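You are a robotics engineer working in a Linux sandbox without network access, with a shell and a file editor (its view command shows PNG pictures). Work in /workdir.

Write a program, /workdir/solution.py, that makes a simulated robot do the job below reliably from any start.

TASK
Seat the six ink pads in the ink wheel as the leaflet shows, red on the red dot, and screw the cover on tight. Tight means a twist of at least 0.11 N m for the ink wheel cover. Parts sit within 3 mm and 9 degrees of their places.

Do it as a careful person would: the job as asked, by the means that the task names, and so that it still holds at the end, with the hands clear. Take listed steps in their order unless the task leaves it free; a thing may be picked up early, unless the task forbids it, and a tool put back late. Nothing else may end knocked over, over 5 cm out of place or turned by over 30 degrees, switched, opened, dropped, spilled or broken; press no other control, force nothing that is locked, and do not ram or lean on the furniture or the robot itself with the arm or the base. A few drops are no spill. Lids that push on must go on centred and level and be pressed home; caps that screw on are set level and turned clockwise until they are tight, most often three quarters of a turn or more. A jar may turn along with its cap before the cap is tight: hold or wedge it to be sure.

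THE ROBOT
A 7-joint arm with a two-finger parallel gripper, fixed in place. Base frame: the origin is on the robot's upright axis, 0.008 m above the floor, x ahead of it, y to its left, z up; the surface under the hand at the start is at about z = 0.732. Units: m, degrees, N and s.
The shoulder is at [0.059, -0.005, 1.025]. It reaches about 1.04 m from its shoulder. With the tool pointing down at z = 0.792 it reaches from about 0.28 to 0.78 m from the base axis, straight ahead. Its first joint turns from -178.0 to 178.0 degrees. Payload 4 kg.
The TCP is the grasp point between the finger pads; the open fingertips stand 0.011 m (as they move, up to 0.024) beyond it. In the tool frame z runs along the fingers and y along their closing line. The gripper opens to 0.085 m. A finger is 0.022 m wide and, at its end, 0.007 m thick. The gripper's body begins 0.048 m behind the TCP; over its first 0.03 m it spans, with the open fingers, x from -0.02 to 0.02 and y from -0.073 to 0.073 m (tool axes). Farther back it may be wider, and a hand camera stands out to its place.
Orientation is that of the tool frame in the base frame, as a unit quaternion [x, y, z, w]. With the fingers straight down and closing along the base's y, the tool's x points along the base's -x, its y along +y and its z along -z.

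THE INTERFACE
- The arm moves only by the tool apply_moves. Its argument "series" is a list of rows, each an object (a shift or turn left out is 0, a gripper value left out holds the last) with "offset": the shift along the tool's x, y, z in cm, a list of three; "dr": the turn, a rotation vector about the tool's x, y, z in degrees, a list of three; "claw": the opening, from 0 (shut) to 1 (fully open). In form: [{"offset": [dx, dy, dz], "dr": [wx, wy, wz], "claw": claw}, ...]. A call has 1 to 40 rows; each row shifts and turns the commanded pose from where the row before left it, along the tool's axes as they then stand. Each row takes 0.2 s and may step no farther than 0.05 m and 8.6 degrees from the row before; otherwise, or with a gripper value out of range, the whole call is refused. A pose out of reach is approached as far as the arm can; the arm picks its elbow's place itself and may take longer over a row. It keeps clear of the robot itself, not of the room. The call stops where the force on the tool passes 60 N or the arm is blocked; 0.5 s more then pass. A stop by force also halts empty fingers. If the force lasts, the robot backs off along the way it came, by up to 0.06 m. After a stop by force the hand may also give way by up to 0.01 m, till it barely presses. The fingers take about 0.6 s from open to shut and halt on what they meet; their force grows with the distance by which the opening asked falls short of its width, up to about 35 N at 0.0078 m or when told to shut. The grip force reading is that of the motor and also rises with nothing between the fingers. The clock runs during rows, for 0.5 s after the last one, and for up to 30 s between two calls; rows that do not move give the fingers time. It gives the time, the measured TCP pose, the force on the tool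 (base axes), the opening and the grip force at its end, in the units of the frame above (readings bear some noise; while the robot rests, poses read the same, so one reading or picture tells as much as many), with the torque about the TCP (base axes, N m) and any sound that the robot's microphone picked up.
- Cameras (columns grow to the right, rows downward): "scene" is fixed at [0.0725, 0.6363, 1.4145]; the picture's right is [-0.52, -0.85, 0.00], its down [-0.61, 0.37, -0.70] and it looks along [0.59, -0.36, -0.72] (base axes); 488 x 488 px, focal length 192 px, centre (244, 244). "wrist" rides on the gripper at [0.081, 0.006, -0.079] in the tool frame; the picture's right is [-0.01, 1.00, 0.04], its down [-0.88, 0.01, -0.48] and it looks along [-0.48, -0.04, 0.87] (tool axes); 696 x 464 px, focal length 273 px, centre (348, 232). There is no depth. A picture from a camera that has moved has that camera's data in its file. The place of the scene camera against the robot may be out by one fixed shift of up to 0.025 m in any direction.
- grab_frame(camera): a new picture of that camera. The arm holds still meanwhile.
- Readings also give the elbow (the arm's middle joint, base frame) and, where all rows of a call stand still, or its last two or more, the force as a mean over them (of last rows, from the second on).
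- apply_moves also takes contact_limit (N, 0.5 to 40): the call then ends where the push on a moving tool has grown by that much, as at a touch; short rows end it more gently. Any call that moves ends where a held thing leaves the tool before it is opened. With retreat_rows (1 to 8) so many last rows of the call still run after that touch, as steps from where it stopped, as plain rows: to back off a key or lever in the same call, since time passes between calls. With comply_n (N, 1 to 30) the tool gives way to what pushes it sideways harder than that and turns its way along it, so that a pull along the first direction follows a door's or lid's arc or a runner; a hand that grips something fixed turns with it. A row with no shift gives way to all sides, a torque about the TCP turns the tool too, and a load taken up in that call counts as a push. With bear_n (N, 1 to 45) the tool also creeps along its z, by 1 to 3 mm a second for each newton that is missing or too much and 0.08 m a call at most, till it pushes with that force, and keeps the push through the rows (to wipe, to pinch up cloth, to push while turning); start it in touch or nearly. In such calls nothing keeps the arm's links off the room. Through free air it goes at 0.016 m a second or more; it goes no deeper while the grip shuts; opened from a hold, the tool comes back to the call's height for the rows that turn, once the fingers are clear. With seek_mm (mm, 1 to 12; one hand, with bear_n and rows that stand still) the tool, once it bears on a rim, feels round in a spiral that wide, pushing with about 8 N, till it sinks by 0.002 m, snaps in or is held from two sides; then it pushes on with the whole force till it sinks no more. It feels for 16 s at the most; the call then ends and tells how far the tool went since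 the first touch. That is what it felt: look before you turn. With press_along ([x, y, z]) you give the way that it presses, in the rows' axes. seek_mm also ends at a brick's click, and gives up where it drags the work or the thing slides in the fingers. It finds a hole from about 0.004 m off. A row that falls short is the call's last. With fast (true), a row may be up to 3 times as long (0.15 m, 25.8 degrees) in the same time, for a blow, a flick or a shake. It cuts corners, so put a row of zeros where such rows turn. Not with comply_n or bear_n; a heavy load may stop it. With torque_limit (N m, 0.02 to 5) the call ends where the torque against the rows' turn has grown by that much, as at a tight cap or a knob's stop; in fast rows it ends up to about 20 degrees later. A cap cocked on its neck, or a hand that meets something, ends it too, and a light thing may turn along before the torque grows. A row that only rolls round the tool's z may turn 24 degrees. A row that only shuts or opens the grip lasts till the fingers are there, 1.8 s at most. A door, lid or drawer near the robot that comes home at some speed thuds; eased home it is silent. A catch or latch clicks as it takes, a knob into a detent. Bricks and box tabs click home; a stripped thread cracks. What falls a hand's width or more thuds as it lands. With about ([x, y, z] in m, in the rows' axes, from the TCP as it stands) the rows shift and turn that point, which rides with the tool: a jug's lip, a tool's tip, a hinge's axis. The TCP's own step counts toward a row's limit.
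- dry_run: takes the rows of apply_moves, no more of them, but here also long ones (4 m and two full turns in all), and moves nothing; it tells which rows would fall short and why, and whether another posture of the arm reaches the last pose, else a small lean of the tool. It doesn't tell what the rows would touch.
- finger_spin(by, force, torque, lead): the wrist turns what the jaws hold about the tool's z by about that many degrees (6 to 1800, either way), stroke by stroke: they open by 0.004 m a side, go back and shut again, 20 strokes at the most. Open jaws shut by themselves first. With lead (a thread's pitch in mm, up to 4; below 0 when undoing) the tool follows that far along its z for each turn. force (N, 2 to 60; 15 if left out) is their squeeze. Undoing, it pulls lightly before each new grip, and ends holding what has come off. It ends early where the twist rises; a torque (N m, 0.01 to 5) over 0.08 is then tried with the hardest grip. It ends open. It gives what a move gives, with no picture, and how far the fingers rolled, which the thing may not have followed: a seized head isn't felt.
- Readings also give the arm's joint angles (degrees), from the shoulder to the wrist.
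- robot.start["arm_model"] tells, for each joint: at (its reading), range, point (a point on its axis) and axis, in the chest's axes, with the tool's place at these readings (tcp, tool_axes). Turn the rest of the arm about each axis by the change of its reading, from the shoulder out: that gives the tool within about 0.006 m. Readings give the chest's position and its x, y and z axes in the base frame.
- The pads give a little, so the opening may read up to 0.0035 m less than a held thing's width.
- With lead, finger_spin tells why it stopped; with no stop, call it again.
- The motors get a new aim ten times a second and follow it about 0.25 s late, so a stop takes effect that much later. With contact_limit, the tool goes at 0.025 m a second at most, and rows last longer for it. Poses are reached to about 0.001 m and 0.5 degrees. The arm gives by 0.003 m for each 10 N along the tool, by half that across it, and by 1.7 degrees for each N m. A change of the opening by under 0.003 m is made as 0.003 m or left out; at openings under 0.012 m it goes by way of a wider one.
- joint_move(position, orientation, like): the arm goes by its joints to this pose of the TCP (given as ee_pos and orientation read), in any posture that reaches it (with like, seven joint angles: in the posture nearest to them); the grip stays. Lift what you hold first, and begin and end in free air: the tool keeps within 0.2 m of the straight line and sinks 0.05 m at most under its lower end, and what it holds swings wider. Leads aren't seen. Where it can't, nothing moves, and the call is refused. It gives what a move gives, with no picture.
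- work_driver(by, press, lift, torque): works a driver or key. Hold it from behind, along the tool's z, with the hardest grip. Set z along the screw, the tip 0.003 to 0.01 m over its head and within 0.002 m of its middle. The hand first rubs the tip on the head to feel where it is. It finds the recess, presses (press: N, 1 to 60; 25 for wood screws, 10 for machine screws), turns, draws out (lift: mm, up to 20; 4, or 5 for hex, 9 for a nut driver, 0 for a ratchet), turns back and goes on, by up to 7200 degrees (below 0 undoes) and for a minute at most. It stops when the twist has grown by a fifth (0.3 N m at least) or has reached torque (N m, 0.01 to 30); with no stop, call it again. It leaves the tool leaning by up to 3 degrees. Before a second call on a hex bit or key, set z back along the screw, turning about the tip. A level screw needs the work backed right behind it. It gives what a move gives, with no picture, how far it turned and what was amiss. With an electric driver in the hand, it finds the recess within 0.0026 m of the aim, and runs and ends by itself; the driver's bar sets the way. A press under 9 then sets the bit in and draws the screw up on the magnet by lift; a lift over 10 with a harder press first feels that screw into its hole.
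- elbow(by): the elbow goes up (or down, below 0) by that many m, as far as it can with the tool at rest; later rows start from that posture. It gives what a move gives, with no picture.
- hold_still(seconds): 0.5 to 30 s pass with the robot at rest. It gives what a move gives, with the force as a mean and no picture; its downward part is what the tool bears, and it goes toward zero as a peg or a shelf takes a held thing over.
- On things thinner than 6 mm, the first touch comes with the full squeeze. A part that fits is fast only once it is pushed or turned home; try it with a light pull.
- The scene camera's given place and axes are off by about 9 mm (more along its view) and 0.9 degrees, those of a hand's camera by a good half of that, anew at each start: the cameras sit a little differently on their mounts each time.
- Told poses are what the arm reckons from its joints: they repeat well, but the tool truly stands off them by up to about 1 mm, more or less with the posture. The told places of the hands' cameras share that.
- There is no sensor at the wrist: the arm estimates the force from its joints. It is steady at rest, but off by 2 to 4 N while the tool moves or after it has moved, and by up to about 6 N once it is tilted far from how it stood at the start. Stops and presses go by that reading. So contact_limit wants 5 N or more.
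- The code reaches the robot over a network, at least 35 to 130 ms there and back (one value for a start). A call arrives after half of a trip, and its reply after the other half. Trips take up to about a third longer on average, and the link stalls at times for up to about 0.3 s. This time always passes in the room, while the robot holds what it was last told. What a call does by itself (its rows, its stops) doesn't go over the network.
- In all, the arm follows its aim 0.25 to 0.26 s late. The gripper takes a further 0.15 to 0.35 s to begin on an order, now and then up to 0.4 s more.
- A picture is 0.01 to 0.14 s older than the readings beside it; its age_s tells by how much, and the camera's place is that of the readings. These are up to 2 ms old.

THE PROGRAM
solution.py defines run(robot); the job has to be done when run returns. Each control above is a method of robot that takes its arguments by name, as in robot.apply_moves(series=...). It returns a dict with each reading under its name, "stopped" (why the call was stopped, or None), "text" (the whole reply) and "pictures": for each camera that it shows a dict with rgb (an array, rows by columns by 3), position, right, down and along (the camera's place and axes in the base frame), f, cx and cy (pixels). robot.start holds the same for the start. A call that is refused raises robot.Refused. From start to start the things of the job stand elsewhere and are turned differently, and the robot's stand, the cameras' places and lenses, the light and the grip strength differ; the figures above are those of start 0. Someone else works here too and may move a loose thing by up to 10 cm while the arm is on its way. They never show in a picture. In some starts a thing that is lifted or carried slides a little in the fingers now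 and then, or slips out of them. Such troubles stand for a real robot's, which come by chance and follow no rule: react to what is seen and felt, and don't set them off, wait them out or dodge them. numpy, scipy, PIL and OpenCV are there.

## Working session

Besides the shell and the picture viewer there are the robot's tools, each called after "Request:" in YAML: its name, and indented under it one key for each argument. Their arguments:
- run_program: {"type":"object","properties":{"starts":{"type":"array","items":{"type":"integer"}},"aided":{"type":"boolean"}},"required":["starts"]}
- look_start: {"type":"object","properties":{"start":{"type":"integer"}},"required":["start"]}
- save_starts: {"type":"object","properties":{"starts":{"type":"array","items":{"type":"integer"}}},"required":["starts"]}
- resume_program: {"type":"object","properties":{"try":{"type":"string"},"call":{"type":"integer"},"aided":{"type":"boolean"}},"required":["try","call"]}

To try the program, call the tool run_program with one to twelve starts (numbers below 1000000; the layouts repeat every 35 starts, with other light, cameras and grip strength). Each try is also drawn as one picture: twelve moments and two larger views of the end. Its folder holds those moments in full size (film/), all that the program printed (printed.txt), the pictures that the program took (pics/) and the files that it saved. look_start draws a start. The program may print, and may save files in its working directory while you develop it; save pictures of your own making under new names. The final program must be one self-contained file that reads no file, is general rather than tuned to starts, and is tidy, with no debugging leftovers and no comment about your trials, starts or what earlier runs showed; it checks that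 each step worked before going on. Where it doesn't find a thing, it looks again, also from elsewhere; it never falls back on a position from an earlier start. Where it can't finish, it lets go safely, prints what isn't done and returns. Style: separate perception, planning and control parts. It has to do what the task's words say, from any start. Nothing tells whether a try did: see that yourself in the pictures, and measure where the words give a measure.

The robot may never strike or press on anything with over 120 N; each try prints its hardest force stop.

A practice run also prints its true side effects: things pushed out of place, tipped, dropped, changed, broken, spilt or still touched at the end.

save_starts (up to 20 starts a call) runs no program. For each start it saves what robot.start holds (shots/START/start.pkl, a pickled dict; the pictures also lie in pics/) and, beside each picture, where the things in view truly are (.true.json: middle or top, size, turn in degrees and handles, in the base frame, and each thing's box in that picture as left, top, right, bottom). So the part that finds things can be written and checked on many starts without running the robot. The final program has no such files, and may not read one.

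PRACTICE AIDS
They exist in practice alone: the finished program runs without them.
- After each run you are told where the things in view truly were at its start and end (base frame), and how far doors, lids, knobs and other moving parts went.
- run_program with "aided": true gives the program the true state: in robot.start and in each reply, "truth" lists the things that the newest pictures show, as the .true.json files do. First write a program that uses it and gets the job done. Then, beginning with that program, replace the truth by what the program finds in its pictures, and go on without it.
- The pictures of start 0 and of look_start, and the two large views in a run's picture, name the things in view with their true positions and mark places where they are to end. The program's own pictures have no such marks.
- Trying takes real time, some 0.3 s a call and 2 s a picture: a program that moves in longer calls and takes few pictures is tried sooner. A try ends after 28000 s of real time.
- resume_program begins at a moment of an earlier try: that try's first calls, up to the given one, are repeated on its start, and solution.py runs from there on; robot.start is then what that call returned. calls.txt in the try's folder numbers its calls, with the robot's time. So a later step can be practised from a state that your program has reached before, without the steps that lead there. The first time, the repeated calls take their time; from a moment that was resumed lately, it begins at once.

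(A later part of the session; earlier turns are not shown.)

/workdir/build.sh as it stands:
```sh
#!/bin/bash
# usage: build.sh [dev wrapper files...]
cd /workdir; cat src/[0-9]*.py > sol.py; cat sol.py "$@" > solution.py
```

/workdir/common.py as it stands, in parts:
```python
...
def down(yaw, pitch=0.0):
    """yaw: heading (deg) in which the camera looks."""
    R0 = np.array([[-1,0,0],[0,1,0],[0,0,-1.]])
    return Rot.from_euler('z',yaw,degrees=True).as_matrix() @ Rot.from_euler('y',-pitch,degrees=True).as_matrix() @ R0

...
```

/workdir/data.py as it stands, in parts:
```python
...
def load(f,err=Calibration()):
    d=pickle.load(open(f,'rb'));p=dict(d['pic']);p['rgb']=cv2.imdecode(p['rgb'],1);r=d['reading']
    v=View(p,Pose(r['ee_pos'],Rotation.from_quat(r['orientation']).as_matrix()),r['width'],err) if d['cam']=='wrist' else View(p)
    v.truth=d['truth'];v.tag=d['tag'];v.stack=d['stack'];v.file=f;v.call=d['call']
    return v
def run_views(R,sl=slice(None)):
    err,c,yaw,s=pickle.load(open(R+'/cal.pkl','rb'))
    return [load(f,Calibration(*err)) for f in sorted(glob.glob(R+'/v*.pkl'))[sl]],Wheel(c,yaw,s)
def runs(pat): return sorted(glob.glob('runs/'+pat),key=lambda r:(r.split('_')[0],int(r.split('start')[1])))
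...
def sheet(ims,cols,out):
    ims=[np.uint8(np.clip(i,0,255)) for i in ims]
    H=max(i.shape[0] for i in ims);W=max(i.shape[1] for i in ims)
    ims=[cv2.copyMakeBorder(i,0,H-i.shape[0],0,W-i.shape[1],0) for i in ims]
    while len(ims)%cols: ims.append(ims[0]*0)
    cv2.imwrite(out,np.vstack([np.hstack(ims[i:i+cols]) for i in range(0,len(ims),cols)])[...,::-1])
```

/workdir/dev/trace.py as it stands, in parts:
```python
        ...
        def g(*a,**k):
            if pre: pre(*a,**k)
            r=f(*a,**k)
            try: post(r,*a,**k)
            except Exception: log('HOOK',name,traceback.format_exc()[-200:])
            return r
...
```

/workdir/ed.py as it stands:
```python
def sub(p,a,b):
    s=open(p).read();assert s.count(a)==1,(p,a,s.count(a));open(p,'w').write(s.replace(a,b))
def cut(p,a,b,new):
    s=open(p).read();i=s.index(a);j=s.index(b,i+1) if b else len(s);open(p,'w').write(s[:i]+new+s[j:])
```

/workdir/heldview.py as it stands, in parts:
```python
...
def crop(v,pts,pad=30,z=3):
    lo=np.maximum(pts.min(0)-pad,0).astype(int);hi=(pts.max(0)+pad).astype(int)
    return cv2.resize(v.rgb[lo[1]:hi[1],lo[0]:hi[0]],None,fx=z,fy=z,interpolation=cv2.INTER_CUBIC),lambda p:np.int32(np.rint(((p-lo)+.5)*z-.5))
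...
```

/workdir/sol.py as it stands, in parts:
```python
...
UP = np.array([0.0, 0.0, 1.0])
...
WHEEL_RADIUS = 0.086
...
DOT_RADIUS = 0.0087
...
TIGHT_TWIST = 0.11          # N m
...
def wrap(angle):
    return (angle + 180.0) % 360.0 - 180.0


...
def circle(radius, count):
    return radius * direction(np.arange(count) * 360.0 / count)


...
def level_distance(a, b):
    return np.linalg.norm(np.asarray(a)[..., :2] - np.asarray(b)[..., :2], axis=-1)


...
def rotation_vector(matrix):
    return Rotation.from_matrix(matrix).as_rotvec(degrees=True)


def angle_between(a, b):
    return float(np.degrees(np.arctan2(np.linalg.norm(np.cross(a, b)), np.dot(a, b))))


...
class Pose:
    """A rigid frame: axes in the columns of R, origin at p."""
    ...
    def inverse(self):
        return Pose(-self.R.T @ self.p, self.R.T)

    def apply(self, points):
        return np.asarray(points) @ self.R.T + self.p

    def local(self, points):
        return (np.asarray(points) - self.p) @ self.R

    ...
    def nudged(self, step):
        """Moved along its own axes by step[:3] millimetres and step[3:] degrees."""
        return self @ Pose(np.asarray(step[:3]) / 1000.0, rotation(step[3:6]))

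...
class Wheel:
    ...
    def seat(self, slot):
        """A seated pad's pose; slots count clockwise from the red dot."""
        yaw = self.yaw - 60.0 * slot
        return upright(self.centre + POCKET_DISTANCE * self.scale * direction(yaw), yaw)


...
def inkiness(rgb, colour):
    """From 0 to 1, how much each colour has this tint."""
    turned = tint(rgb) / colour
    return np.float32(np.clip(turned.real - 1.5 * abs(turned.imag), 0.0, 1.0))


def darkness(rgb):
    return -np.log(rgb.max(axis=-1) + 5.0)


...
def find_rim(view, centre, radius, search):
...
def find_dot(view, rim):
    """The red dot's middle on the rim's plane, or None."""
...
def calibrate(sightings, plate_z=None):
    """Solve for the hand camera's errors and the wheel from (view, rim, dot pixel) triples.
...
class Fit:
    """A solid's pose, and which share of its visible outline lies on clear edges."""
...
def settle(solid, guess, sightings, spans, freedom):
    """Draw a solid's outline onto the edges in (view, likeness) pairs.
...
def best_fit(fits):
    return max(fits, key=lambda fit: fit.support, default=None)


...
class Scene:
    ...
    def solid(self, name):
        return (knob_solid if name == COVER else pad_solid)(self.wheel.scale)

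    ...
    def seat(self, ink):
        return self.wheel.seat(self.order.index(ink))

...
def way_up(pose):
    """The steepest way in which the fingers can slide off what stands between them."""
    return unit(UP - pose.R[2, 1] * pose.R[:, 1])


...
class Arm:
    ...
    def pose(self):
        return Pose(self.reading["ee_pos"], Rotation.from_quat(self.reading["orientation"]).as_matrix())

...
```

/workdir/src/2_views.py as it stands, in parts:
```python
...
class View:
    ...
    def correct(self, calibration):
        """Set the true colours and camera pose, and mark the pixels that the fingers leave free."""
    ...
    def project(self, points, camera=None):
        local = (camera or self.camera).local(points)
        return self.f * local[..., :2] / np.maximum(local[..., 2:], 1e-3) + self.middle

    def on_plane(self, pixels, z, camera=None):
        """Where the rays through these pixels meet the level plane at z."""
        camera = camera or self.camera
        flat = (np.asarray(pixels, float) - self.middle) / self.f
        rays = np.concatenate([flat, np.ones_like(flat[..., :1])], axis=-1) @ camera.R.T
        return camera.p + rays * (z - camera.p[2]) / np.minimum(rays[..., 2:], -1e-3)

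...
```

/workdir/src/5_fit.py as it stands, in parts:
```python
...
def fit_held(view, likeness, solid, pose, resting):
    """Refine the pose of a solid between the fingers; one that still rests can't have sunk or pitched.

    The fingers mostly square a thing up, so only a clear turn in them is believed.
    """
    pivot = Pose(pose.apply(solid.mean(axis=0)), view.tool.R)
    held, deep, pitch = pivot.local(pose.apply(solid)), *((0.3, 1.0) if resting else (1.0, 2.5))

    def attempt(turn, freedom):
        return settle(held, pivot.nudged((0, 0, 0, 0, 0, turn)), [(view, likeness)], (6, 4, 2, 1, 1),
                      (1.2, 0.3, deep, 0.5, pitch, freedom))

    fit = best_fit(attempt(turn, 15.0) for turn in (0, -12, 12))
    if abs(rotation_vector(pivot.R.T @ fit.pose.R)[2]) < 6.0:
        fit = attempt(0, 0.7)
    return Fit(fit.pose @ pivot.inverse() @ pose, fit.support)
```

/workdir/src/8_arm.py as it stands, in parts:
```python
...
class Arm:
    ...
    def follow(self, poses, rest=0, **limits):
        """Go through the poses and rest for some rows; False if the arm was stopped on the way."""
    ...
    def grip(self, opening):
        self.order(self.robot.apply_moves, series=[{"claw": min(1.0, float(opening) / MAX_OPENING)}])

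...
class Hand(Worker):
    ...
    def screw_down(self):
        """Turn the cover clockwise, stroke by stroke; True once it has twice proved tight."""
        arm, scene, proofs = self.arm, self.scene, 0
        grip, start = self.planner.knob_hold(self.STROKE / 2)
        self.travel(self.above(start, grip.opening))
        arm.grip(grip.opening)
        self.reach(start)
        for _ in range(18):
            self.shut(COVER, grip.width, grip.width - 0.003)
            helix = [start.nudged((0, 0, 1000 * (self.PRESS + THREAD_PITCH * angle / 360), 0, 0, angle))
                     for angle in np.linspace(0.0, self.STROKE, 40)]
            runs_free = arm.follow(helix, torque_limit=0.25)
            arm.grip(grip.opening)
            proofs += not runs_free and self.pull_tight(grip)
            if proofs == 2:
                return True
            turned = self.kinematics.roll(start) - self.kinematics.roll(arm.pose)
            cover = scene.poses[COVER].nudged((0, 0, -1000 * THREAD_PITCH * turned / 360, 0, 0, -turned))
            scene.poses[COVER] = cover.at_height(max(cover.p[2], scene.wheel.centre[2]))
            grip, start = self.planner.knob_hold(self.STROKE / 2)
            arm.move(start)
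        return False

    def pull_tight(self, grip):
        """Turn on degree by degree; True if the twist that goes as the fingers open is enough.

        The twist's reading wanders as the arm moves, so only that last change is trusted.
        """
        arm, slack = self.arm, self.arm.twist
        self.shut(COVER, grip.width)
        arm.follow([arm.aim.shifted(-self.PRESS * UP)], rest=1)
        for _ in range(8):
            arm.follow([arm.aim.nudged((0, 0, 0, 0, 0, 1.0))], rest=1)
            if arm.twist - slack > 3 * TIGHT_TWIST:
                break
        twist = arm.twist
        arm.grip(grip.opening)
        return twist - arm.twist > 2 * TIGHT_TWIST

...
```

```bash
cd /workdir && awk '$1>=367 && $1<=445' runs/016_start17/moves.txt | cut -c1-190 | sed 's/apply_//; s/order<//'
```

```text
367 PIC 118 look<look_from<look_closely<locate<g<set_cover_on<persist<close_wheel<persist
368  {'series': 7} t 665.8 [0.3594, -0.5786, 0.8465] F [1.3, 0.7, 1.2] Tz 0.07 w 0.0656 q [-65, 58, -5, 50, 4, 73, 75]   follow<glide<go<travel<screw_down<close_wheel<persist
369  {'series': 1} t 667.3 [0.3597, -0.5788, 0.8469] F [0.6, 0.1, 0.1] Tz 0.04 w 0.0396 q [-64, 57, -4, 51, 4, 72, 74]   grip<screw_down<close_wheel<persist
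370  {'series': 8, 'contact_limit': 9} t 669.5 [0.3595, -0.5787, 0.8266] F [-1.4, -0.2, 0.6] Tz 0.17 w 0.0396 q [-64, 58, -4, 52, 4, 70, 74]   follow<glide<feel<reach<screw_down<
371  {'series': 1} t 670.8 [0.3596, -0.5789, 0.827] F [-1.1, -0.7, 0.3] Tz 0.11 w 0.0308 q [-64, 58, -4, 52, 4, 70, 74]   grip<shut<screw_down<close_wheel<persist
372  {'series': 40, 'torque_limit': 0.25} t 679.6 [0.36, -0.5788, 0.8265] F [0.8, 0.8, 5.7] Tz -0.09 w 0.0308 q [-50, 60, 33, 54, -29, 73, -89]   follow<screw_down<close_wheel<pe
373  {'series': 1} t 680.8 [0.36, -0.5786, 0.8256] F [0.2, -0.5, 1.5] Tz -0.11 w 0.04 q [-50, 60, 33, 54, -29, 73, -89]   grip<screw_down<close_wheel<persist
374  {'series': 24} t 686.2 [0.3593, -0.5791, 0.8275] F [-0.3, -1.4, 0.5] Tz -0.06 w 0.04 q [-65, 58, -5, 52, 4, 69, 74]   follow<glide<go<move<screw_down<close_wheel<persist
375  {'series': 1} t 687.9 [0.3593, -0.5788, 0.8276] F [0.3, -1.1, 0.2] Tz -0.02 w 0.0308 q [-65, 58, -5, 52, 4, 70, 74]   grip<shut<screw_down<close_wheel<persist
376  {'series': 40, 'torque_limit': 0.25} t 696.9 [0.3602, -0.579, 0.8267] F [-0.4, 0.9, 3.1] Tz 0.11 w 0.0308 q [-51, 60, 32, 53, -29, 73, -89]   follow<screw_down<close_wheel<p
377  {'series': 1} t 698.6 [0.3602, -0.5789, 0.8267] F [-0.2, -0.2, -0.2] Tz 0.18 w 0.04 q [-51, 60, 32, 53, -29, 73, -89]   grip<screw_down<close_wheel<persist
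378  {'series': 24} t 704.0 [0.3599, -0.5789, 0.8263] F [-0.4, 0.1, 0.6] Tz 0.0 w 0.04 q [-64, 58, -5, 52, 5, 69, 73]   follow<glide<go<move<screw_down<close_wheel<persist
379  {'series': 1} t 705.4 [0.3598, -0.5789, 0.8276] F [-0.9, -0.3, 2.4] Tz -0.02 w 0.0308 q [-64, 58, -5, 52, 5, 69, 73]   grip<shut<screw_down<close_wheel<persist
380  {'series': 40, 'torque_limit': 0.25} t 714.1 [0.3595, -0.5792, 0.8271] F [-0.9, 2.8, 5.4] Tz 0.06 w 0.0308 q [-51, 60, 32, 53, -29, 73, -90]   follow<screw_down<close_wheel<
381  {'series': 1} t 716.2 [0.3595, -0.5793, 0.8272] F [-0.5, 0.6, 0.6] Tz 0.06 w 0.04 q [-51, 60, 32, 53, -29, 73, -90]   grip<screw_down<close_wheel<persist
382  {'series': 24} t 721.6 [0.3598, -0.5792, 0.8262] F [-0.2, -0.1, 0.7] Tz -0.02 w 0.04 q [-64, 58, -5, 52, 5, 70, 73]   follow<glide<go<move<screw_down<close_wheel<persist
383  {'series': 1} t 722.8 [0.3598, -0.5791, 0.8267] F [-0.3, 0.8, 1.7] Tz -0.04 w 0.0308 q [-64, 58, -5, 52, 5, 70, 73]   grip<shut<screw_down<close_wheel<persist
384  {'series': 40, 'torque_limit': 0.25} t 731.5 [0.36, -0.5791, 0.8263] F [2.6, -1.5, 4.0] Tz 0.04 w 0.0308 q [-51, 60, 32, 54, -29, 73, -90]   follow<screw_down<close_wheel<pe
385  {'series': 1} t 732.5 [0.3591, -0.5788, 0.8234] F [1.2, -1.4, 0.4] Tz -0.03 w 0.04 q [-51, 60, 32, 54, -29, 72, -90]   grip<screw_down<close_wheel<persist
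386  {'series': 24} t 738.0 [0.3587, -0.5794, 0.8262] F [1.0, -1.6, 0.8] Tz -0.04 w 0.04 q [-65, 58, -5, 52, 5, 70, 73]   follow<glide<go<move<screw_down<close_wheel<persist
387  {'series': 1} t 739.2 [0.3587, -0.5795, 0.8264] F [0.9, -1.6, 1.7] Tz -0.02 w 0.0308 q [-65, 58, -5, 52, 5, 70, 73]   grip<shut<screw_down<close_wheel<persist
388  {'series': 40, 'torque_limit': 0.25} t 747.9 [0.3604, -0.5789, 0.8261] F [1.9, -1.5, 4.4] Tz 0.0 w 0.0308 q [-51, 60, 32, 54, -29, 73, -90]   follow<screw_down<close_wheel<p
389  {'series': 1} t 749.1 [0.3595, -0.5786, 0.8229] F [-0.9, -1.5, 0.5] Tz -0.1 w 0.04 q [-51, 61, 32, 53, -29, 73, -91]   grip<screw_down<close_wheel<persist
390  {'series': 28} t 755.4 [0.3595, -0.5794, 0.8257] F [-0.3, -1.4, -0.1] Tz -0.02 w 0.04 q [-67, 59, -11, 52, 10, 70, 99]   follow<glide<go<move<screw_down<close_wheel<persist
391  {'series': 1} t 756.6 [0.3597, -0.5796, 0.8257] F [0.3, -1.9, -0.1] Tz 0.09 w 0.0304 q [-67, 59, -11, 52, 10, 70, 99]   grip<shut<screw_down<close_wheel<persist
392  {'series': 40, 'torque_limit': 0.25} t 765.3 [0.3599, -0.5793, 0.8252] F [0.5, 0.9, 5.0] Tz -0.06 w 0.0304 q [-53, 59, 27, 54, -24, 71, -63]   follow<screw_down<close_wheel<
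393  {'series': 1} t 766.5 [0.3594, -0.5784, 0.8217] F [0.5, 0.5, -0.1] Tz 0.04 w 0.04 q [-53, 60, 27, 54, -24, 71, -63]   grip<screw_down<close_wheel<persist
394  {'series': 24} t 772.0 [0.3593, -0.5789, 0.8239] F [-0.6, 0.4, -0.1] Tz 0.03 w 0.04 q [-67, 59, -11, 53, 10, 69, 99]   follow<glide<go<move<screw_down<close_wheel<persist
395  {'series': 1} t 773.4 [0.3598, -0.5794, 0.8239] F [0.2, -0.6, -0.8] Tz -0.07 w 0.0308 q [-67, 59, -11, 52, 10, 69, 99]   grip<shut<screw_down<close_wheel<persist
396  {'series': 40, 'torque_limit': 0.25} t 782.1 [0.3597, -0.5793, 0.8235] F [0.6, 0.6, 3.5] Tz 0.0 w 0.0308 q [-53, 60, 27, 53, -24, 72, -64]   follow<screw_down<close_wheel<pe
397  {'series': 1} t 783.7 [0.3596, -0.5793, 0.8233] F [0.7, 0.5, 0.3] Tz -0.03 w 0.04 q [-53, 60, 27, 53, -24, 72, -64]   grip<screw_down<close_wheel<persist
398  {'series': 24} t 789.2 [0.3595, -0.579, 0.8238] F [0.8, 0.8, 1.4] Tz -0.01 w 0.04 q [-67, 59, -11, 52, 10, 69, 98]   follow<glide<go<move<screw_down<close_wheel<persist
399  {'series': 1} t 790.6 [0.3598, -0.5792, 0.8237] F [2.6, -1.1, 1.6] Tz 0.02 w 0.0304 q [-67, 59, -11, 52, 10, 69, 98]   grip<shut<screw_down<close_wheel<persist
400  {'series': 40, 'torque_limit': 0.25} t 799.3 [0.3595, -0.5793, 0.8237] F [0.5, -1.5, 4.7] Tz 0.26 w 0.0304 q [-52, 60, 27, 54, -24, 71, -64]   follow<screw_down<close_wheel<
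401  {'series': 1} t 800.9 [0.3594, -0.5793, 0.8236] F [1.4, -0.7, -0.4] Tz 0.02 w 0.04 q [-52, 60, 27, 54, -24, 71, -64]   grip<screw_down<close_wheel<persist
402  {'series': 24} t 806.4 [0.3594, -0.5788, 0.8231] F [0.5, -1.2, 1.0] Tz -0.06 w 0.04 q [-67, 59, -11, 52, 10, 70, 98]   follow<glide<go<move<screw_down<close_wheel<persist
403  {'series': 1} t 807.6 [0.3599, -0.5792, 0.8233] F [2.8, -3.3, 1.0] Tz 0.04 w 0.0304 q [-67, 59, -11, 52, 10, 70, 98]   grip<shut<screw_down<close_wheel<persist
404  {'series': 40, 'torque_limit': 0.25} t 816.3 [0.3592, -0.5797, 0.8233] F [-0.2, -2.1, 3.6] Tz 0.16 w 0.0308 q [-53, 60, 27, 53, -24, 72, -64]   follow<screw_down<close_wheel
405  {'series': 1} t 817.5 [0.3598, -0.5787, 0.8202] F [0.9, -1.7, -1.0] Tz 0.09 w 0.04 q [-52, 60, 27, 54, -24, 71, -64]   grip<screw_down<close_wheel<persist
406  {'series': 24} t 823.0 [0.3592, -0.579, 0.8224] F [-0.9, -1.1, 0.7] Tz -0.01 w 0.04 q [-67, 59, -11, 52, 10, 70, 98]   follow<glide<go<move<screw_down<close_wheel<persist
407  {'series': 1} t 824.3 [0.3597, -0.5794, 0.8227] F [0.1, -1.7, 0.3] Tz 0.05 w 0.0308 q [-67, 59, -11, 52, 10, 69, 98]   grip<shut<screw_down<close_wheel<persist
408  {'series': 40, 'torque_limit': 0.25} t 833.0 [0.3593, -0.5797, 0.8229] F [-0.5, -1.4, 4.3] Tz 0.38 w 0.0308 q [-52, 60, 27, 53, -24, 71, -64]   follow<screw_down<close_wheel
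409  {'series': 1} t 834.2 [0.3599, -0.5786, 0.8197] F [1.4, -0.6, 1.3] Tz 0.02 w 0.0404 q [-52, 60, 27, 54, -24, 71, -65]   grip<screw_down<close_wheel<persist
410  {'series': 24} t 839.7 [0.3598, -0.5791, 0.8215] F [0.8, -0.1, 0.7] Tz -0.12 w 0.0404 q [-67, 59, -10, 52, 10, 69, 97]   follow<glide<go<move<screw_down<close_wheel<persist
411  {'series': 1} t 840.7 [0.36, -0.5791, 0.8218] F [1.3, -0.5, 0.3] Tz -0.01 w 0.0308 q [-67, 59, -10, 52, 10, 69, 97]   grip<shut<screw_down<close_wheel<persist
412  {'series': 40, 'torque_limit': 0.25} t 849.4 [0.3591, -0.58, 0.8224] F [0.6, -0.8, 5.9] Tz 0.42 w 0.0308 q [-53, 60, 27, 53, -25, 71, -65]   follow<screw_down<close_wheel<pe
413  {'series': 1} t 851.0 [0.359, -0.58, 0.8223] F [1.2, -1.3, 1.7] Tz 0.04 w 0.0404 q [-53, 60, 27, 53, -25, 71, -65]   grip<screw_down<close_wheel<persist
414  {'series': 24} t 856.4 [0.3593, -0.5791, 0.8222] F [-0.7, 0.2, 0.2] Tz -0.09 w 0.0404 q [-67, 59, -10, 52, 10, 70, 97]   follow<glide<go<move<screw_down<close_wheel<persist
415  {'series': 1} t 858.2 [0.3596, -0.5796, 0.8222] F [-1.0, 0.1, 1.1] Tz -0.05 w 0.0308 q [-67, 59, -10, 52, 10, 70, 97]   grip<shut<screw_down<close_wheel<persist
416  {'series': 40, 'torque_limit': 0.25} t 866.9 [0.3591, -0.5798, 0.8226] F [-0.6, 0.2, 4.2] Tz 0.38 w 0.0308 q [-52, 60, 27, 54, -25, 71, -65]   follow<screw_down<close_wheel<
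417  {'series': 1} t 868.5 [0.3591, -0.5798, 0.8226] F [0.5, 0.2, -0.1] Tz 0.1 w 0.0404 q [-52, 60, 27, 54, -25, 71, -65]   grip<screw_down<close_wheel<persist
418  {'series': 24} t 874.0 [0.3597, -0.5788, 0.8216] F [0.9, -0.1, 0.7] Tz 0.02 w 0.0404 q [-67, 59, -10, 52, 10, 69, 97]   follow<glide<go<move<screw_down<close_wheel<persist
419  {'series': 1} t 875.2 [0.3601, -0.579, 0.8219] F [2.7, -2.8, 0.7] Tz 0.04 w 0.0308 q [-67, 59, -10, 52, 10, 69, 97]   grip<shut<screw_down<close_wheel<persist
420  {'series': 40, 'torque_limit': 0.25} t 883.9 [0.3588, -0.5799, 0.8222] F [1.1, 0.0, 6.4] Tz 0.27 w 0.0308 q [-53, 60, 27, 54, -25, 71, -65]   follow<screw_down<close_wheel<p
421  {'series': 1} t 885.9 [0.3587, -0.5798, 0.8221] F [1.1, 0.0, 0.4] Tz -0.02 w 0.0404 q [-53, 60, 27, 54, -25, 71, -65]   grip<screw_down<close_wheel<persist
422  {'series': 24} t 891.4 [0.3598, -0.5789, 0.8219] F [-1.2, -0.3, 0.5] Tz 0.02 w 0.0404 q [-67, 59, -10, 52, 10, 69, 97]   follow<glide<go<move<screw_down<close_wheel<persist
423  {'series': 1} t 892.6 [0.3602, -0.5791, 0.8219] F [1.1, -3.1, 0.4] Tz -0.03 w 0.0308 q [-67, 59, -10, 52, 10, 69, 97]   grip<shut<screw_down<close_wheel<persist
424  {'series': 40, 'torque_limit': 0.25} t 901.3 [0.3592, -0.5797, 0.8222] F [-0.9, 1.4, 5.2] Tz 0.21 w 0.0308 q [-53, 60, 27, 54, -25, 71, -65]   follow<screw_down<close_wheel<
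425  {'series': 1} t 903.3 [0.3592, -0.5797, 0.8222] F [-1.0, -0.3, 0.0] Tz -0.12 w 0.0404 q [-53, 60, 27, 54, -25, 71, -65]   grip<screw_down<close_wheel<persist
426  {'series': 24} t 908.8 [0.359, -0.5792, 0.8214] F [0.8, 0.3, -0.3] Tz 0.03 w 0.0404 q [-67, 59, -10, 52, 10, 70, 97]   follow<glide<go<move<screw_down<close_wheel<persist
427  {'series': 1} t 910.0 [0.3593, -0.5796, 0.8223] F [-0.3, 0.3, 1.2] Tz -0.02 w 0.0308 q [-67, 59, -10, 52, 10, 69, 97]   grip<shut<screw_down<close_wheel<persist
428  {'series': 40, 'torque_limit': 0.25} t 918.7 [0.3593, -0.5796, 0.8231] F [-2.6, -1.0, 5.5] Tz 0.33 w 0.0308 q [-53, 60, 27, 53, -25, 72, -65]   follow<screw_down<close_wheel
429  {'series': 1} t 920.3 [0.3593, -0.5796, 0.823] F [-1.7, -1.8, 0.9] Tz 0.05 w 0.04 q [-53, 60, 27, 53, -25, 72, -65]   grip<screw_down<close_wheel<persist
430  {'series': 24} t 925.8 [0.3594, -0.5791, 0.8218] F [1.8, -1.0, 0.6] Tz -0.03 w 0.04 q [-67, 59, -10, 52, 10, 69, 97]   follow<glide<go<move<screw_down<close_wheel<persist
431  {'series': 1} t 927.0 [0.3598, -0.5794, 0.8218] F [1.2, -1.2, 1.2] Tz 0.05 w 0.0308 q [-67, 59, -10, 52, 10, 69, 97]   grip<shut<screw_down<close_wheel<persist
432  {'series': 40, 'torque_limit': 0.25} t 935.6 [0.3592, -0.5799, 0.8227] F [-0.7, -0.2, 4.2] Tz 0.26 w 0.0308 q [-53, 60, 27, 53, -25, 72, -65]   follow<screw_down<close_wheel
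433  {'series': 1} t 936.9 [0.3592, -0.5797, 0.8199] F [-0.4, -0.3, 1.3] Tz 0.02 w 0.0404 q [-52, 60, 27, 54, -25, 71, -65]   grip<screw_down<close_wheel<persist
434  {'series': 24} t 942.3 [0.3591, -0.5792, 0.8219] F [-0.2, 0.3, -0.8] Tz -0.01 w 0.0404 q [-67, 59, -10, 53, 10, 69, 96]   follow<glide<go<move<screw_down<close_wheel<persist
435  {'series': 1} t 943.5 [0.3593, -0.5794, 0.8219] F [-0.2, 0.3, -0.2] Tz -0.06 w 0.0308 q [-67, 59, -10, 53, 10, 69, 96]   grip<shut<screw_down<close_wheel<persist
436  {'series': 40, 'torque_limit': 0.25} t 952.2 [0.3593, -0.5797, 0.8225] F [-1.2, 0.2, 4.2] Tz 0.3 w 0.0308 q [-52, 60, 27, 53, -25, 72, -66]   follow<screw_down<close_wheel<p
437  {'series': 1} t 953.9 [0.3593, -0.5797, 0.8224] F [0.0, 0.0, -0.4] Tz -0.02 w 0.0404 q [-52, 60, 27, 53, -25, 72, -66]   grip<screw_down<close_wheel<persist
438  {'series': 24} t 959.3 [0.3596, -0.5792, 0.8221] F [1.7, 0.0, 1.3] Tz -0.03 w 0.0404 q [-67, 59, -10, 52, 10, 69, 97]   follow<glide<go<move<screw_down<close_wheel<persist
439  {'series': 1} t 960.5 [0.3598, -0.5793, 0.8222] F [1.7, -0.5, 2.0] Tz 0.0 w 0.0308 q [-67, 59, -10, 52, 9, 69, 97]   grip<shut<screw_down<close_wheel<persist
440  {'series': 40, 'torque_limit': 0.25} t 969.2 [0.3588, -0.5801, 0.8225] F [-1.1, -2.9, 4.7] Tz 0.35 w 0.0308 q [-52, 60, 27, 53, -24, 71, -66]   follow<screw_down<close_wheel
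441  {'series': 1} t 970.9 [0.3586, -0.58, 0.8225] F [-0.7, -2.7, -0.1] Tz 0.08 w 0.0404 q [-52, 60, 27, 53, -24, 71, -66]   grip<screw_down<close_wheel<persist
442  {'series': 24} t 976.3 [0.3596, -0.5789, 0.822] F [0.8, 0.4, -0.7] Tz 0.02 w 0.0404 q [-67, 59, -10, 52, 10, 69, 97]   follow<glide<go<move<screw_down<close_wheel<persist
443  {'series': 5} t 977.9 [0.3595, -0.5787, 0.847] F [0.9, -0.8, 0.3] Tz -0.12 w 0.0404 q [-67, 58, -10, 51, 9, 72, 97]   follow<glide<go<move<rise<close_wheel<persist
444  {'series': 1} t 979.2 [0.3596, -0.5787, 0.847] F [1.1, -0.8, 0.3] Tz -0.13 w 0.0652 q [-67, 58, -10, 51, 9, 72, 97]   grip<look_closely<locate<g<close_wheel<persist
445  {'series': 4} t 980.6 [0.3906, -0.5631, 0.8813] F [0.5, 0.2, 0.1] Tz 0.0 w 0.0652 q [-63, 56, -8, 48, 7, 77, 84]   follow<glide<go<travel<look_from<look_closely<locate<g<clo
```

```bash
cd /workdir && cat data.py heldview.py vs.py && cat > t.py <<'E'
from data import *
R='runs/016_start17'
for k in range(83,90):
    d=pickle.load(open(R+'/v%03d.pkl'%k,'rb'))
    print(k,d['reading']['ee_pos'],[(t['name'][10:],t['centre'],t['yaw'],t['tilt']) for t in d['truth'] if 'ink wheel' in t['name'] and 'leaf' not in t['name']])
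    try:
        a=pickle.load(open(R+'/held%03d.pkl'%k,'rb'));P=Pose(a[2],a[3]);print('   fit',P.apply((0,0,.0233*1.03)).round(4),P.tilt)
    except Exception as e: pass
E
python t.py
```

```text
import glob,pickle,os
from sol import *
np.set_printoptions(precision=3,suppress=True,linewidth=200)
def load(f,err=Calibration()):
    d=pickle.load(open(f,'rb'));p=dict(d['pic']);p['rgb']=cv2.imdecode(p['rgb'],1);r=d['reading']
    v=View(p,Pose(r['ee_pos'],Rotation.from_quat(r['orientation']).as_matrix()),r['width'],err) if d['cam']=='wrist' else View(p)
    v.truth=d['truth'];v.tag=d['tag'];v.stack=d['stack'];v.file=f;v.call=d['call']
    return v
def run_views(R,sl=slice(None)):
    err,c,yaw,s=pickle.load(open(R+'/cal.pkl','rb'))
    return [load(f,Calibration(*err)) for f in sorted(glob.glob(R+'/v*.pkl'))[sl]],Wheel(c,yaw,s)
def runs(pat): return sorted(glob.glob('runs/'+pat),key=lambda r:(r.split('_')[0],int(r.split('start')[1])))
def things(V,name=None):
    T=[]
    for v in V:
        for t in v.truth or []:
            if (name is None or t['name']==name) and not any(t['name']==u['name'] and level_distance(t['centre'],u['centre'])<.01 for u in T): T.append(t)
    return T
def sheet(ims,cols,out):
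    ims=[np.uint8(np.clip(i,0,255)) for i in ims]
    H=max(i.shape[0] for i in ims);W=max(i.shape[1] for i in ims)
    ims=[cv2.copyMakeBorder(i,0,H-i.shape[0],0,W-i.shape[1],0) for i in ims]
    while len(ims)%cols: ims.append(ims[0]*0)
    cv2.imwrite(out,np.vstack([np.hstack(ims[i:i+cols]) for i in range(0,len(ims),cols)])[...,::-1])
import sys
from data import *
def crop(v,pts,pad=30,z=3):
    lo=np.maximum(pts.min(0)-pad,0).astype(int);hi=(pts.max(0)+pad).astype(int)
    return cv2.resize(v.rgb[lo[1]:hi[1],lo[0]:hi[0]],None,fx=z,fy=z,interpolation=cv2.INTER_CUBIC),lambda p:np.int32(np.rint(((p-lo)+.5)*z-.5))
def held(R,k):
    V,w=run_views(R,slice(k,k+1));v=V[0]
    p0,R0,p1,R1=pickle.load(open(f'{R}/held{k:03d}.pkl','rb'))
    solid=(knob_solid if v.tag=='cover' else pad_solid)(w.scale)
    im,f=crop(v,v.project(Pose(p0,R0).apply(solid)))
    for P,c in((Pose(p0,R0),(255,255,255)),(Pose(p1,R1),(0,255,255))):
        cv2.polylines(im,[cv2.convexHull(f(v.project(P.apply(solid))))],True,c,1)
    return im
if __name__=='__main__':
    sheet([held('runs/'+a.split(':')[0],int(k)) for a in sys.argv[1:] for k in a.split(':')[1].split(',')],4,'t.png')
import sys
from data import *
ims=[]
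for a in sys.argv[1:]:
    R,ks=a.split(':')
    for k in ks.split(','):
        v=load(f'runs/{R}/v{int(k):03d}.pkl');im=cv2.resize(v.raw,None,fx=.62,fy=.62,interpolation=cv2.INTER_AREA);cv2.putText(im,k,(5,18),0,.6,(255,0,255),2);ims.append(im)
sheet(ims,3,'t.png')
83 [0.6302, -0.5883, 0.846] [('base', [0.37, -0.589, 0.776], 163.0, 0), ('cover', [0.633, -0.591, 0.777], 117.0, 0)]
84 [0.6298, -0.5886, 0.812] [('base', [0.37, -0.589, 0.776], 163.0, 0), ('cover', [0.633, -0.591, 0.777], 117.0, 0)]
   fit [ 0.632 -0.591  0.777] 0.06712683689034016
85 [0.367, -0.5864, 0.8703] [('base', [0.37, -0.589, 0.776], 163.0, 0), ('cover', [0.372, -0.592, 0.83], 120.0, 1)]
   fit [ 0.373 -0.593  0.835] 0.1494286706188766
86 [0.3626, -0.5843, 0.8557] [('base', [0.367, -0.587, 0.776], 164.0, 0), ('cover', [0.368, -0.589, 0.814], 121.0, 1)]
   fit [ 0.369 -0.59   0.819] 0.31032587919410376
87 [0.3604, -0.5822, 0.8554] [('base', [0.365, -0.584, 0.776], 165.0, 0), ('cover', [0.366, -0.587, 0.814], 121.0, 0)]
   fit [ 0.366 -0.588  0.819] 0.19136728926120603
88 [0.3553, -0.5771, 0.86] [('base', [0.365, -0.584, 0.776], 165.0, 0), ('cover', [0.361, -0.582, 0.819], 123.0, 1)]
   fit [ 0.362 -0.583  0.823] 0.23398167448789972
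89 [0.3584, -0.5783, 0.8556] [('base', [0.364, -0.58, 0.776], 164.0, 0), ('cover', [0.364, -0.583, 0.814], 122.0, 0)]
   fit [ 0.365 -0.584  0.818] 0.09641809577193362
```

```bash
cd /workdir && cat > slides.py <<'E'
from data import *
import sys
def true_pose(v,P,s):
    cover=v.tag=='cover';mid=s*np.array((0,0,.0233) if cover else (-.0055,0,.01))
    T=[t for t in v.truth if t['name']==('ink wheel cover' if cover else 'petal ink pad')]
    if not T: return None
    t=min(T,key=lambda t:np.linalg.norm(t['centre']-P.apply(mid)))
    return np.array(t['centre']),P.apply(mid),t['tilt'],wrap(P.yaw-t['yaw']-90)
cases=[]
for R in runs('01[3-9]*'):
    first=None
    for f in sorted(glob.glob(R+'/held*.pkl')):
        k=int(f[-7:-4]);V,w=run_views(R,slice(k,k+1));v=V[0]
        if not v.truth: continue
        p0,R0,p1,R1=pickle.load(open(f,'rb'))
        a=true_pose(v,Pose(p0,R0),w.scale);b=true_pose(v,Pose(p1,R1),w.scale)
        if a is None: continue
        up=way_up(v.tool);F=np.column_stack([np.cross(v.tool.R[:,1],-up),v.tool.R[:,1],-up])
        slide=1000*(a[0]-a[1])@F;err=1000*(b[0]-b[1])@F
        cases.append((R,k))
        if __name__=='__main__' and (np.linalg.norm(slide)>2.3 or np.linalg.norm(err)>2.3): print(R[5:],k,v.tag,'rest' if 'pick' in v.stack else 'air','pitch %.0f'%angle_between(v.tool.R[:,2],-UP),'slide',slide.round(1),'err',err.round(1),'tilt',a[2],'%.0f'%Pose(p1,R1).tilt,'yaw err %.0f %.0f'%(a[3],b[3]) if v.tag!='cover' else '','w %.1f'%(1000*v.opening))
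E
python slides.py
```

```text
013_start8 23 red air pitch 5 slide [-2.1  1.  -0.4] err [-1.7  0.7  0.5] tilt 14 2 yaw err -0 -0 w 28.5
015_start6 30 orange air pitch 0 slide [-0.7 -0.6  2.6] err [-1.9 -0.6  1.7] tilt 2 0 yaw err -0 -0 w 27.6
015_start6 44 blue air pitch 4 slide [-1.  -0.1  2.7] err [-2.  -0.2  1.9] tilt 3 1 yaw err -2 -2 w 28.0
015_start12 44 green air pitch 1 slide [-1.2  0.5  1.9] err [-1.5  0.5  1.6] tilt 5 1 yaw err 1 1 w 27.2
015_start14 23 red air pitch 0 slide [-1.8 -0.   1.7] err [-1.6 -0.   1.8] tilt 0 1 yaw err -1 -1 w 30.8
015_start14 57 blue rest pitch 0 slide [-1.1  0.6  1.3] err [-1.9  0.7  1.2] tilt 0 0 yaw err -0 -1 w 30.8
016_start17 67 blue rest pitch 5 slide [-1.1  0.   0.6] err [-2.2 -0.5  0.6] tilt 0 0 yaw err -0 1 w 30.4
016_start17 85 cover air pitch 25 slide [4.3 0.3 5.9] err [-1.2  0.3  4.9] tilt 1 0  w 28.8
016_start17 86 cover air pitch 25 slide [-1.6 -0.7  6.3] err [-1.6 -0.3  5.8] tilt 1 0  w 28.8
016_start17 87 cover air pitch 24 slide [-1.1 -0.3  5.4] err [-1.  -0.3  5.1] tilt 0 0  w 28.8
016_start17 88 cover air pitch 25 slide [-1.  -0.1  4.8] err [-0.9  0.   4.3] tilt 1 0  w 28.8
016_start17 89 cover air pitch 25 slide [-1.  -0.1  4.8] err [-1.  -0.   4.4] tilt 0 0  w 28.8
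016_start18 45 purple air pitch 0 slide [-0.8 -0.   2.8] err [-2.1 -0.   1.7] tilt 2 2 yaw err 0 0 w 30.7
016_start18 46 purple air pitch 2 slide [-2.6 -0.2  2.1] err [-2.5 -0.   1.9] tilt 0 1 yaw err -0 -0 w 30.7
016_start19 65 orange rest pitch 30 slide [-0.8  0.4  0.4] err [-1.8  1.5 -0.1] tilt 19 25 yaw err 2 -9 w 29.7
016_start22 62 yellow air pitch 0 slide [-0.3  0.2  2.5] err [-0.8  0.5  1.9] tilt 2 1 yaw err -0 -0 w 30.4
016_start22 96 cover rest pitch 15 slide [-0.5  0.5  1.9] err [-1.2  0.7  2. ] tilt 0 0  w 30.4
016_start25 66 green air pitch 20 slide [-2.3  0.7  0.1] err [-1.9  0.9  0.1] tilt 1 0 yaw err -0 -0 w 27.7
```

```bash
cd /workdir && cat > t.py <<'E'
from slides import *
import sol
def fit_held2(view, likeness, solid, pose, fx,fz,fp,starts):
    pivot = Pose(pose.apply(solid.mean(axis=0)), view.tool.R)
    held = pivot.local(pose.apply(solid))
    def attempt(turn, freedom,z=0):
        return settle(held, pivot.nudged((0, 0, z, 0, 0, turn)), [(view, likeness)], (6, 4, 2, 1, 1),(fx, 0.3, fz, 0.5, fp, freedom))
    fit = best_fit(attempt(turn, 15.0,z) for turn in (0, -12, 12) for z in starts)
    if abs(rotation_vector(pivot.R.T @ fit.pose.R)[2]) < 6.0:
        fit = best_fit(attempt(0, 0.7,z) for z in starts)
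    return Fit(fit.pose @ pivot.inverse() @ pose, fit.support)
C=[]
for R,k in cases:
    V,w=run_views(R,slice(k-1,k+1));v=V[1]
    if 'pick' in v.stack or 'pick' not in V[0].stack: continue
    order,tints=pickle.load(open(R+'/stock.pkl','rb'))
    p0,R0,p1,R1=pickle.load(open(R+'/held%03d.pkl'%k,'rb'))
    q0,Q0,q1,Q1=pickle.load(open(R+'/held%03d.pkl'%(k-1),'rb'))
    a=true_pose(V[0],Pose(q0,Q0),w.scale)
    C.append((R[5:],k,v,w,Pose(p0,R0),darkness(v.rgb) if v.tag=='cover' else inkiness(v.rgb,tints[v.tag]),(knob_solid if v.tag=='cover' else pad_solid)(w.scale),a[0]-a[1]))
print(len(C))
for par in [(1.2,1,2.5,(0,)),(.7,3,2.5,(0,)),(.5,4,2.5,(0,)),(.5,4,2.5,(0,5)),(.4,4,5,(0,)),(.3,4,1.5,(0,)),(.5,2,5,(0,))]:
    E=[];out=[]
    for R,k,v,w,P,l,s,bias in C:
        f=fit_held2(v,l,s,P,*par);b=true_pose(v,f.pose,w.scale)
        up=way_up(v.tool);F=np.column_stack([np.cross(v.tool.R[:,1],-up),v.tool.R[:,1],-up])
        e=1000*(b[0]-b[1]-bias)@F;E.append(e)
        if np.linalg.norm(e)>2: out.append('%s:%d %s t%d/%.0f'%(R,k,e.round(1),b[2],f.pose.tilt))
    E=np.array(E);print(par,E.mean(0),E.std(0),*out,sep=' | ')
E
python t.py
```

```text
217
(1.2, 1, 2.5, (0,)) | [-0.252  0.029 -0.1  ] | [0.635 0.511 0.623] | 015_start6:30 [-2.6 -1.   0.5] t2/0 | 015_start6:44 [-1.5  0.1  1.7] t3/1 | 016_start17:85 [-1.9  1.   4.3] t1/0 | 016_start26:44 [ 1.2  1.1 -1.4] t0/1 | 016_start27:37 [-1.9 -0.9  0.4] t0/1
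(0.7, 3, 2.5, (0,)) | [-0.197  0.025 -0.176] | [0.637 0.512 0.603] | 016_start10:58 [ 0.8 -1.5 -1.1] t1/0 | 016_start17:68 [-1.8 -0.1  1.4] t0/1 | 016_start26:44 [ 1.2  1.1 -1.5] t0/0 | 016_start27:37 [-1.8 -0.9  0.3] t0/1
(0.5, 4, 2.5, (0,)) | [-0.207  0.025 -0.168] | [0.637 0.511 0.609] | 016_start17:68 [-1.8 -0.1  1.4] t0/1 | 016_start27:37 [-1.9 -0.9  0.4] t0/1
(0.5, 4, 2.5, (0, 5)) | [-0.159  0.025 -0.228] | [0.643 0.511 0.616] | 014_start2:23 [ 1.1 -1.3 -1.1] t4/2 | 016_start10:58 [ 0.9 -1.5 -1.2] t1/0 | 016_start17:68 [-1.8 -0.1  1.4] t0/1 | 016_start27:37 [-1.9 -0.9  0.4] t0/1
(0.4, 4, 5, (0,)) | [-0.197  0.026 -0.215] | [0.645 0.511 0.62 ] | 014_start2:23 [ 1.1 -1.3 -1. ] t4/5 | 016_start17:68 [-1.8 -0.1  1.4] t0/1 | 016_start17:85 [ 0.6  0.8 -1.8] t1/2 | 016_start25:38 [ 0.6  1.2 -1.7] t0/2 | 016_start27:37 [-1.9 -0.9  0.3] t0/1
(0.3, 4, 1.5, (0,)) | [-0.223  0.029 -0.138] | [0.633 0.512 0.61 ] | 016_start17:68 [-1.9 -0.1  1.5] t0/0 | 016_start17:85 [ 0.2  0.7 -1.9] t1/0 | 016_start27:37 [-1.9 -0.8  0.5] t0/0
(0.5, 2, 5, (0,)) | [-0.2    0.026 -0.208] | [0.638 0.511 0.598] | 016_start17:68 [-1.8 -0.1  1.4] t0/1 | 016_start25:38 [ 0.6  1.2 -1.6] t0/2 | 016_start27:37 [-1.9 -0.9  0.4] t0/1
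```

```bash
cd /workdir && cat > t.py <<'E'
from ed import *
cut('src/5_fit.py','''    """Refine the pose of a solid between''','''    fit = best_fit(attempt(turn, 15.0)''','''    """Refine the pose of a solid between the fingers.

    One that still rests may have been pushed sideways; one that hangs may have slid down.
    The fingers mostly square a thing up, so only a clear turn in them is believed.
    """
    pivot = Pose(pose.apply(solid.mean(axis=0)), view.tool.R)
    held = pivot.local(pose.apply(solid))
    freedom = (1.2, 0.3, 0.3, 0.5, 1.0) if resting else (0.6, 0.3, 3.5, 0.5, 2.5)

    def attempt(turn, play):
        guess = pivot.nudged((0, 0, 0, 0, 0, turn))
        return settle(held, guess, [(view, likeness)], (6, 4, 2, 1, 1), (*freedom, play))

''')
sub('src/8_arm.py','''            runs_free = arm.follow(helix, torque_limit=0.25)
            arm.grip(grip.opening)
            proofs += not runs_free and self.pull_tight(grip)
''','''            stopped = not arm.follow(helix, torque_limit=0.25)
            if self.ease_off(grip) > TIGHT_TWIST or stopped:
                proofs += self.pull_tight(grip)
''')
cut('src/8_arm.py','''    def pull_tight(self, grip):''','''        arm, slack''','''    def ease_off(self, grip):
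        """Open the fingers and return the twist that goes with that.

        The twist's reading wanders as the arm moves, so only this change is trusted.
        """
        twist = self.arm.twist
        self.arm.grip(grip.opening)
        return twist - self.arm.twist

    def pull_tight(self, grip):
        """Turn on degree by degree with the hardest grip; True if the twist gets well past tight."""
''')
sub('src/8_arm.py','''        twist = arm.twist
        arm.grip(grip.opening)
        return twist - arm.twist > 2 * TIGHT_TWIST''','''        return self.ease_off(grip) > 2 * TIGHT_TWIST''')
E
python t.py; ./build.sh; python vs.py 016_start19:3,4,5,6,7,8,9,10,11; cat > t.py <<'E'
from data import *
R='runs/016_start19'
for sl in (slice(3,12),slice(39,48)):
    V=[load(f) for f in sorted(glob.glob(R+'/v*.pkl'))[sl]]
    w=run_views(R,slice(0,0))[1];S=[]
    for v in V:
        rim=find_rim(v,w.centre,WHEEL_RADIUS,.022);dot=rim and find_dot(v,rim)
        if dot is not None: S.append((v,rim,v.project(dot)))
    c,w2,m=calibrate(S);print(np.array(c.mount_error),w2,m)
    for v,rim,dot in S:
        v.correct(c);e=1000*(level_distance(v.on_plane(rim.pixels,w2.centre[2]),w2.centre)-w2.radius)
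        print(v.file[-8:],len(e),np.percentile(e,[10,50,90]),1000*(v.on_plane(dot,w2.centre[2])-w2.seat(0).p)[:2],rim.radius)
E
python t.py; head -30 runs/016_start19/moves.txt | cut -c1-170
```

```text
[ 4.664 -4.083 -2.887  0.183 -0.248  0.078] Wheel(centre=array([0.591, 0.258, 0.767]), yaw=np.float64(8.248874889182023), scale=np.float64(1.0192905157976058)) 1.2754522772439998
v003.pkl 139 [-0.094  0.15   0.412] [-0.002  0.002] 0.08818384337808671
v004.pkl 134 [-0.239  0.139  0.334] [-0.258 -0.129] 0.08772168247715222
v005.pkl 132 [-0.103  0.108  0.317] [-0.225  0.053] 0.08786131156601502
v006.pkl 105 [-0.01   0.173  0.446] [ 0.002 -0.071] 0.08817485221980709
v007.pkl 129 [0.056 0.198 0.298] [ 0.428 -0.075] 0.08793152646468332
v008.pkl 138 [-0.028  0.162  0.385] [ 0.078 -0.169] 0.08705404411973301
v009.pkl 121 [-0.077  0.067  0.327] [-1.155 -0.542] 0.08816358222973597
v010.pkl 140 [0.018 0.118 0.216] [-0.257  0.157] 0.08758335869883054
v011.pkl 135 [-0.265  0.189  0.466] [0.127 0.592] 0.08829269922841822
[ 5.008 -4.257 -1.839  0.278 -0.323  0.079] Wheel(centre=array([0.591, 0.258, 0.766]), yaw=np.float64(8.223800640952197), scale=np.float64(1.020874807925654)) 1.1222252682882181
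v039.pkl 138 [-0.183  0.072  0.337] [-0.019 -0.089] 0.08822593860435528
v040.pkl 138 [-0.053  0.16   0.336] [-0.286 -0.137] 0.08782067860536102
v041.pkl 135 [-0.03   0.117  0.262] [-0.249  0.138] 0.08788285154332745
v042.pkl 107 [-0.007  0.116  0.26 ] [-0.191  0.105] 0.08818270379182899
v043.pkl 129 [-0.134  0.094  0.201] [ 0.311 -0.114] 0.08782444010828783
v044.pkl 136 [-0.161  0.069  0.347] [ 0.088 -0.097] 0.08701045020174955
v045.pkl 123 [-0.053  0.072  0.344] [-0.974 -0.558] 0.08823537578647758
v046.pkl 141 [-0.038  0.1    0.234] [-0.167  0.133] 0.08756544606383006
v047.pkl 135 [-0.127  0.193  0.418] [0.253 0.441] 0.08837258198431404
1 apply_ {'series': 1} t 1.6 [0.4765, 0.2609, 1.0202] F [0.0, 0.0, 0.0] Tz 0.0 w 0.0 q [22, 27, -16, 77, 7, 77, 142]   order<grip<measure_wheel<g<survey<persist
2 PIC 0 look_at_room<seek_wheel<measure_wheel<g<survey<persist
3 PIC 1 look<seek_wheel<measure_wheel<g<survey<persist
4 joint_ {} t 4.0 [0.4523, 0.2197, 1.0558] F [-0.7, 1.1, 0.8] Tz -0.13 w 0.0 q [28, 19, -2, 81, 1, 80, 120]   order<swing_to<seek_wheel<measure_wheel<g<survey<persist
5 PIC 2 look<seek_wheel<measure_wheel<g<survey<persist
6 apply_ {'series': 7} t 6.3 [0.5671, 0.1581, 0.9758] F [-0.9, 0.2, 1.5] Tz -0.06 w 0.0 q [15, 33, -3, 74, 2, 73, 142]   order<follow<glide<go<travel<look_from<sight_whee
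7 PIC 3 look<look_from<sight_wheel<measure_wheel<g<survey<persist
8 apply_ {'series': 14} t 9.9 [0.6367, 0.1746, 0.9765] F [-0.6, 1.2, 2.0] Tz 0.04 w 0.0 q [24, 44, 17, 54, -12, 83, 60]   order<follow<glide<go<travel<look_from<sight_whe
9 PIC 4 look<look_from<sight_wheel<measure_wheel<g<survey<persist
10 apply_ {'series': 14} t 13.6 [0.5391, 0.1687, 0.9765] F [0.2, 1.4, 1.6] Tz 0.05 w 0.0 q [43, 33, 41, 80, -22, 74, -21]   order<follow<glide<go<travel<look_from<sight_w
11 PIC 5 look<look_from<sight_wheel<measure_wheel<g<survey<persist
12 apply_ {'series': 14} t 17.3 [0.5839, 0.205, 0.9762] F [0.1, -0.6, 2.5] Tz 0.02 w 0.0 q [48, 46, 60, 67, -39, 86, -105]   order<follow<glide<go<travel<look_from<sight_
13 PIC 6 look<look_from<sight_wheel<measure_wheel<g<survey<persist
14 elbow {'by': 0.3} t 19.9 [0.584, 0.2049, 0.9764] F [-0.2, 0.3, 1.4] Tz 0.0 w 0.0 q [29, 38, 16, 66, -10, 77, -124] out of reach, approached as far as the arm can: row 
15 apply_ {'series': 7} t 21.8 [0.5236, 0.2931, 0.866] F [-0.6, -0.2, 1.5] Tz 0.04 w 0.0 q [38, 42, 11, 80, -9, 59, -120]   order<follow<glide<go<travel<look_from<sight_w
16 PIC 7 look<look_from<sight_wheel<measure_wheel<g<survey<persist
17 apply_ {'series': 10} t 24.7 [0.549, 0.31, 0.8697] F [-0.9, -1.2, 2.4] Tz -0.01 w 0.0 q [46, 49, 7, 67, 15, 70, -81]   order<follow<glide<go<travel<look_from<sight_whe
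18 PIC 8 look<look_from<sight_wheel<measure_wheel<g<survey<persist
19 apply_ {'series': 10} t 27.6 [0.5333, 0.2858, 0.8655] F [-2.1, 0.2, 2.1] Tz 0.05 w 0.0 q [20, 44, -19, 78, 15, 60, -16]   order<follow<glide<go<travel<look_from<sight_
20 PIC 9 look<look_from<sight_wheel<measure_wheel<g<survey<persist
21 apply_ {'series': 11} t 30.6 [0.6064, 0.1919, 0.8691] F [0.7, 0.5, 2.9] Tz 0.03 w 0.0 q [-10, 57, -44, 66, 16, 70, 61]   order<follow<glide<go<travel<look_from<sight_w
22 PIC 10 look<look_from<sight_wheel<measure_wheel<g<survey<persist
23 apply_ {'series': 10} t 33.5 [0.577, 0.1835, 0.8656] F [-0.3, 0.5, 1.4] Tz -0.06 w 0.0 q [-5, 52, -49, 78, 40, 68, 98]   order<follow<glide<go<travel<look_from<sight_w
24 PIC 11 look<look_from<sight_wheel<measure_wheel<g<survey<persist
25 apply_ {'series': 4} t 35.3 [0.5355, 0.2493, 0.8508] F [-1.0, -0.3, 3.2] Tz 0.05 w 0.0 q [2, 51, -48, 82, 40, 65, 90]   order<follow<glide<go<travel<touch_plate<measur
26 apply_ {'series': 12, 'contact_limit': 10} t 38.2 [0.535, 0.2501, 0.8001] F [0.2, -0.8, 2.9] Tz 0.01 w 0.0 q [4, 55, -46, 84, 43, 59, 88]   order<follow<glide<feel<tou
27 apply_ {'series': 13, 'contact_limit': 5} t 40.9 [0.5353, 0.2495, 0.7897] F [0.7, 0.4, 3.0] Tz 0.12 w 0.0 q [4, 56, -45, 85, 44, 58, 88] stopped in row 11: the force o
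28 apply_ {'series': 6} t 42.6 [0.5346, 0.25, 0.8809] F [-0.3, 0.9, -0.1] Tz -0.15 w 0.0 q [2, 49, -49, 80, 38, 68, 92]   order<follow<glide<go<move<touch_plate<measure_w
29 apply_ {'series': 1} t 43.5 [0.5346, 0.2499, 0.8805] F [-0.2, 0.8, -0.2] Tz -0.14 w 0.0 q [2, 49, -49, 80, 38, 68, 92]   order<grip<measure_wheel<g<survey<persist
30 PIC 12 look_at_room<seek_wheel<measure_wheel<g<survey<persist
```

```bash
cd /workdir && cat > t.py <<'E'
from heldview import *
V,w=run_views('runs/016_start19',slice(7,12));ims=[]
for v in V:
    pts=v.project(w.seat(0).p+circle(DOT_RADIUS*w.scale,24));im,g=crop(v,pts,18,5);cv2.polylines(im,[g(pts)],True,(0,255,255),1);ims.append(im)
sheet(ims,5,'t.png')
E
python t.py
```

```text
(no output)
```

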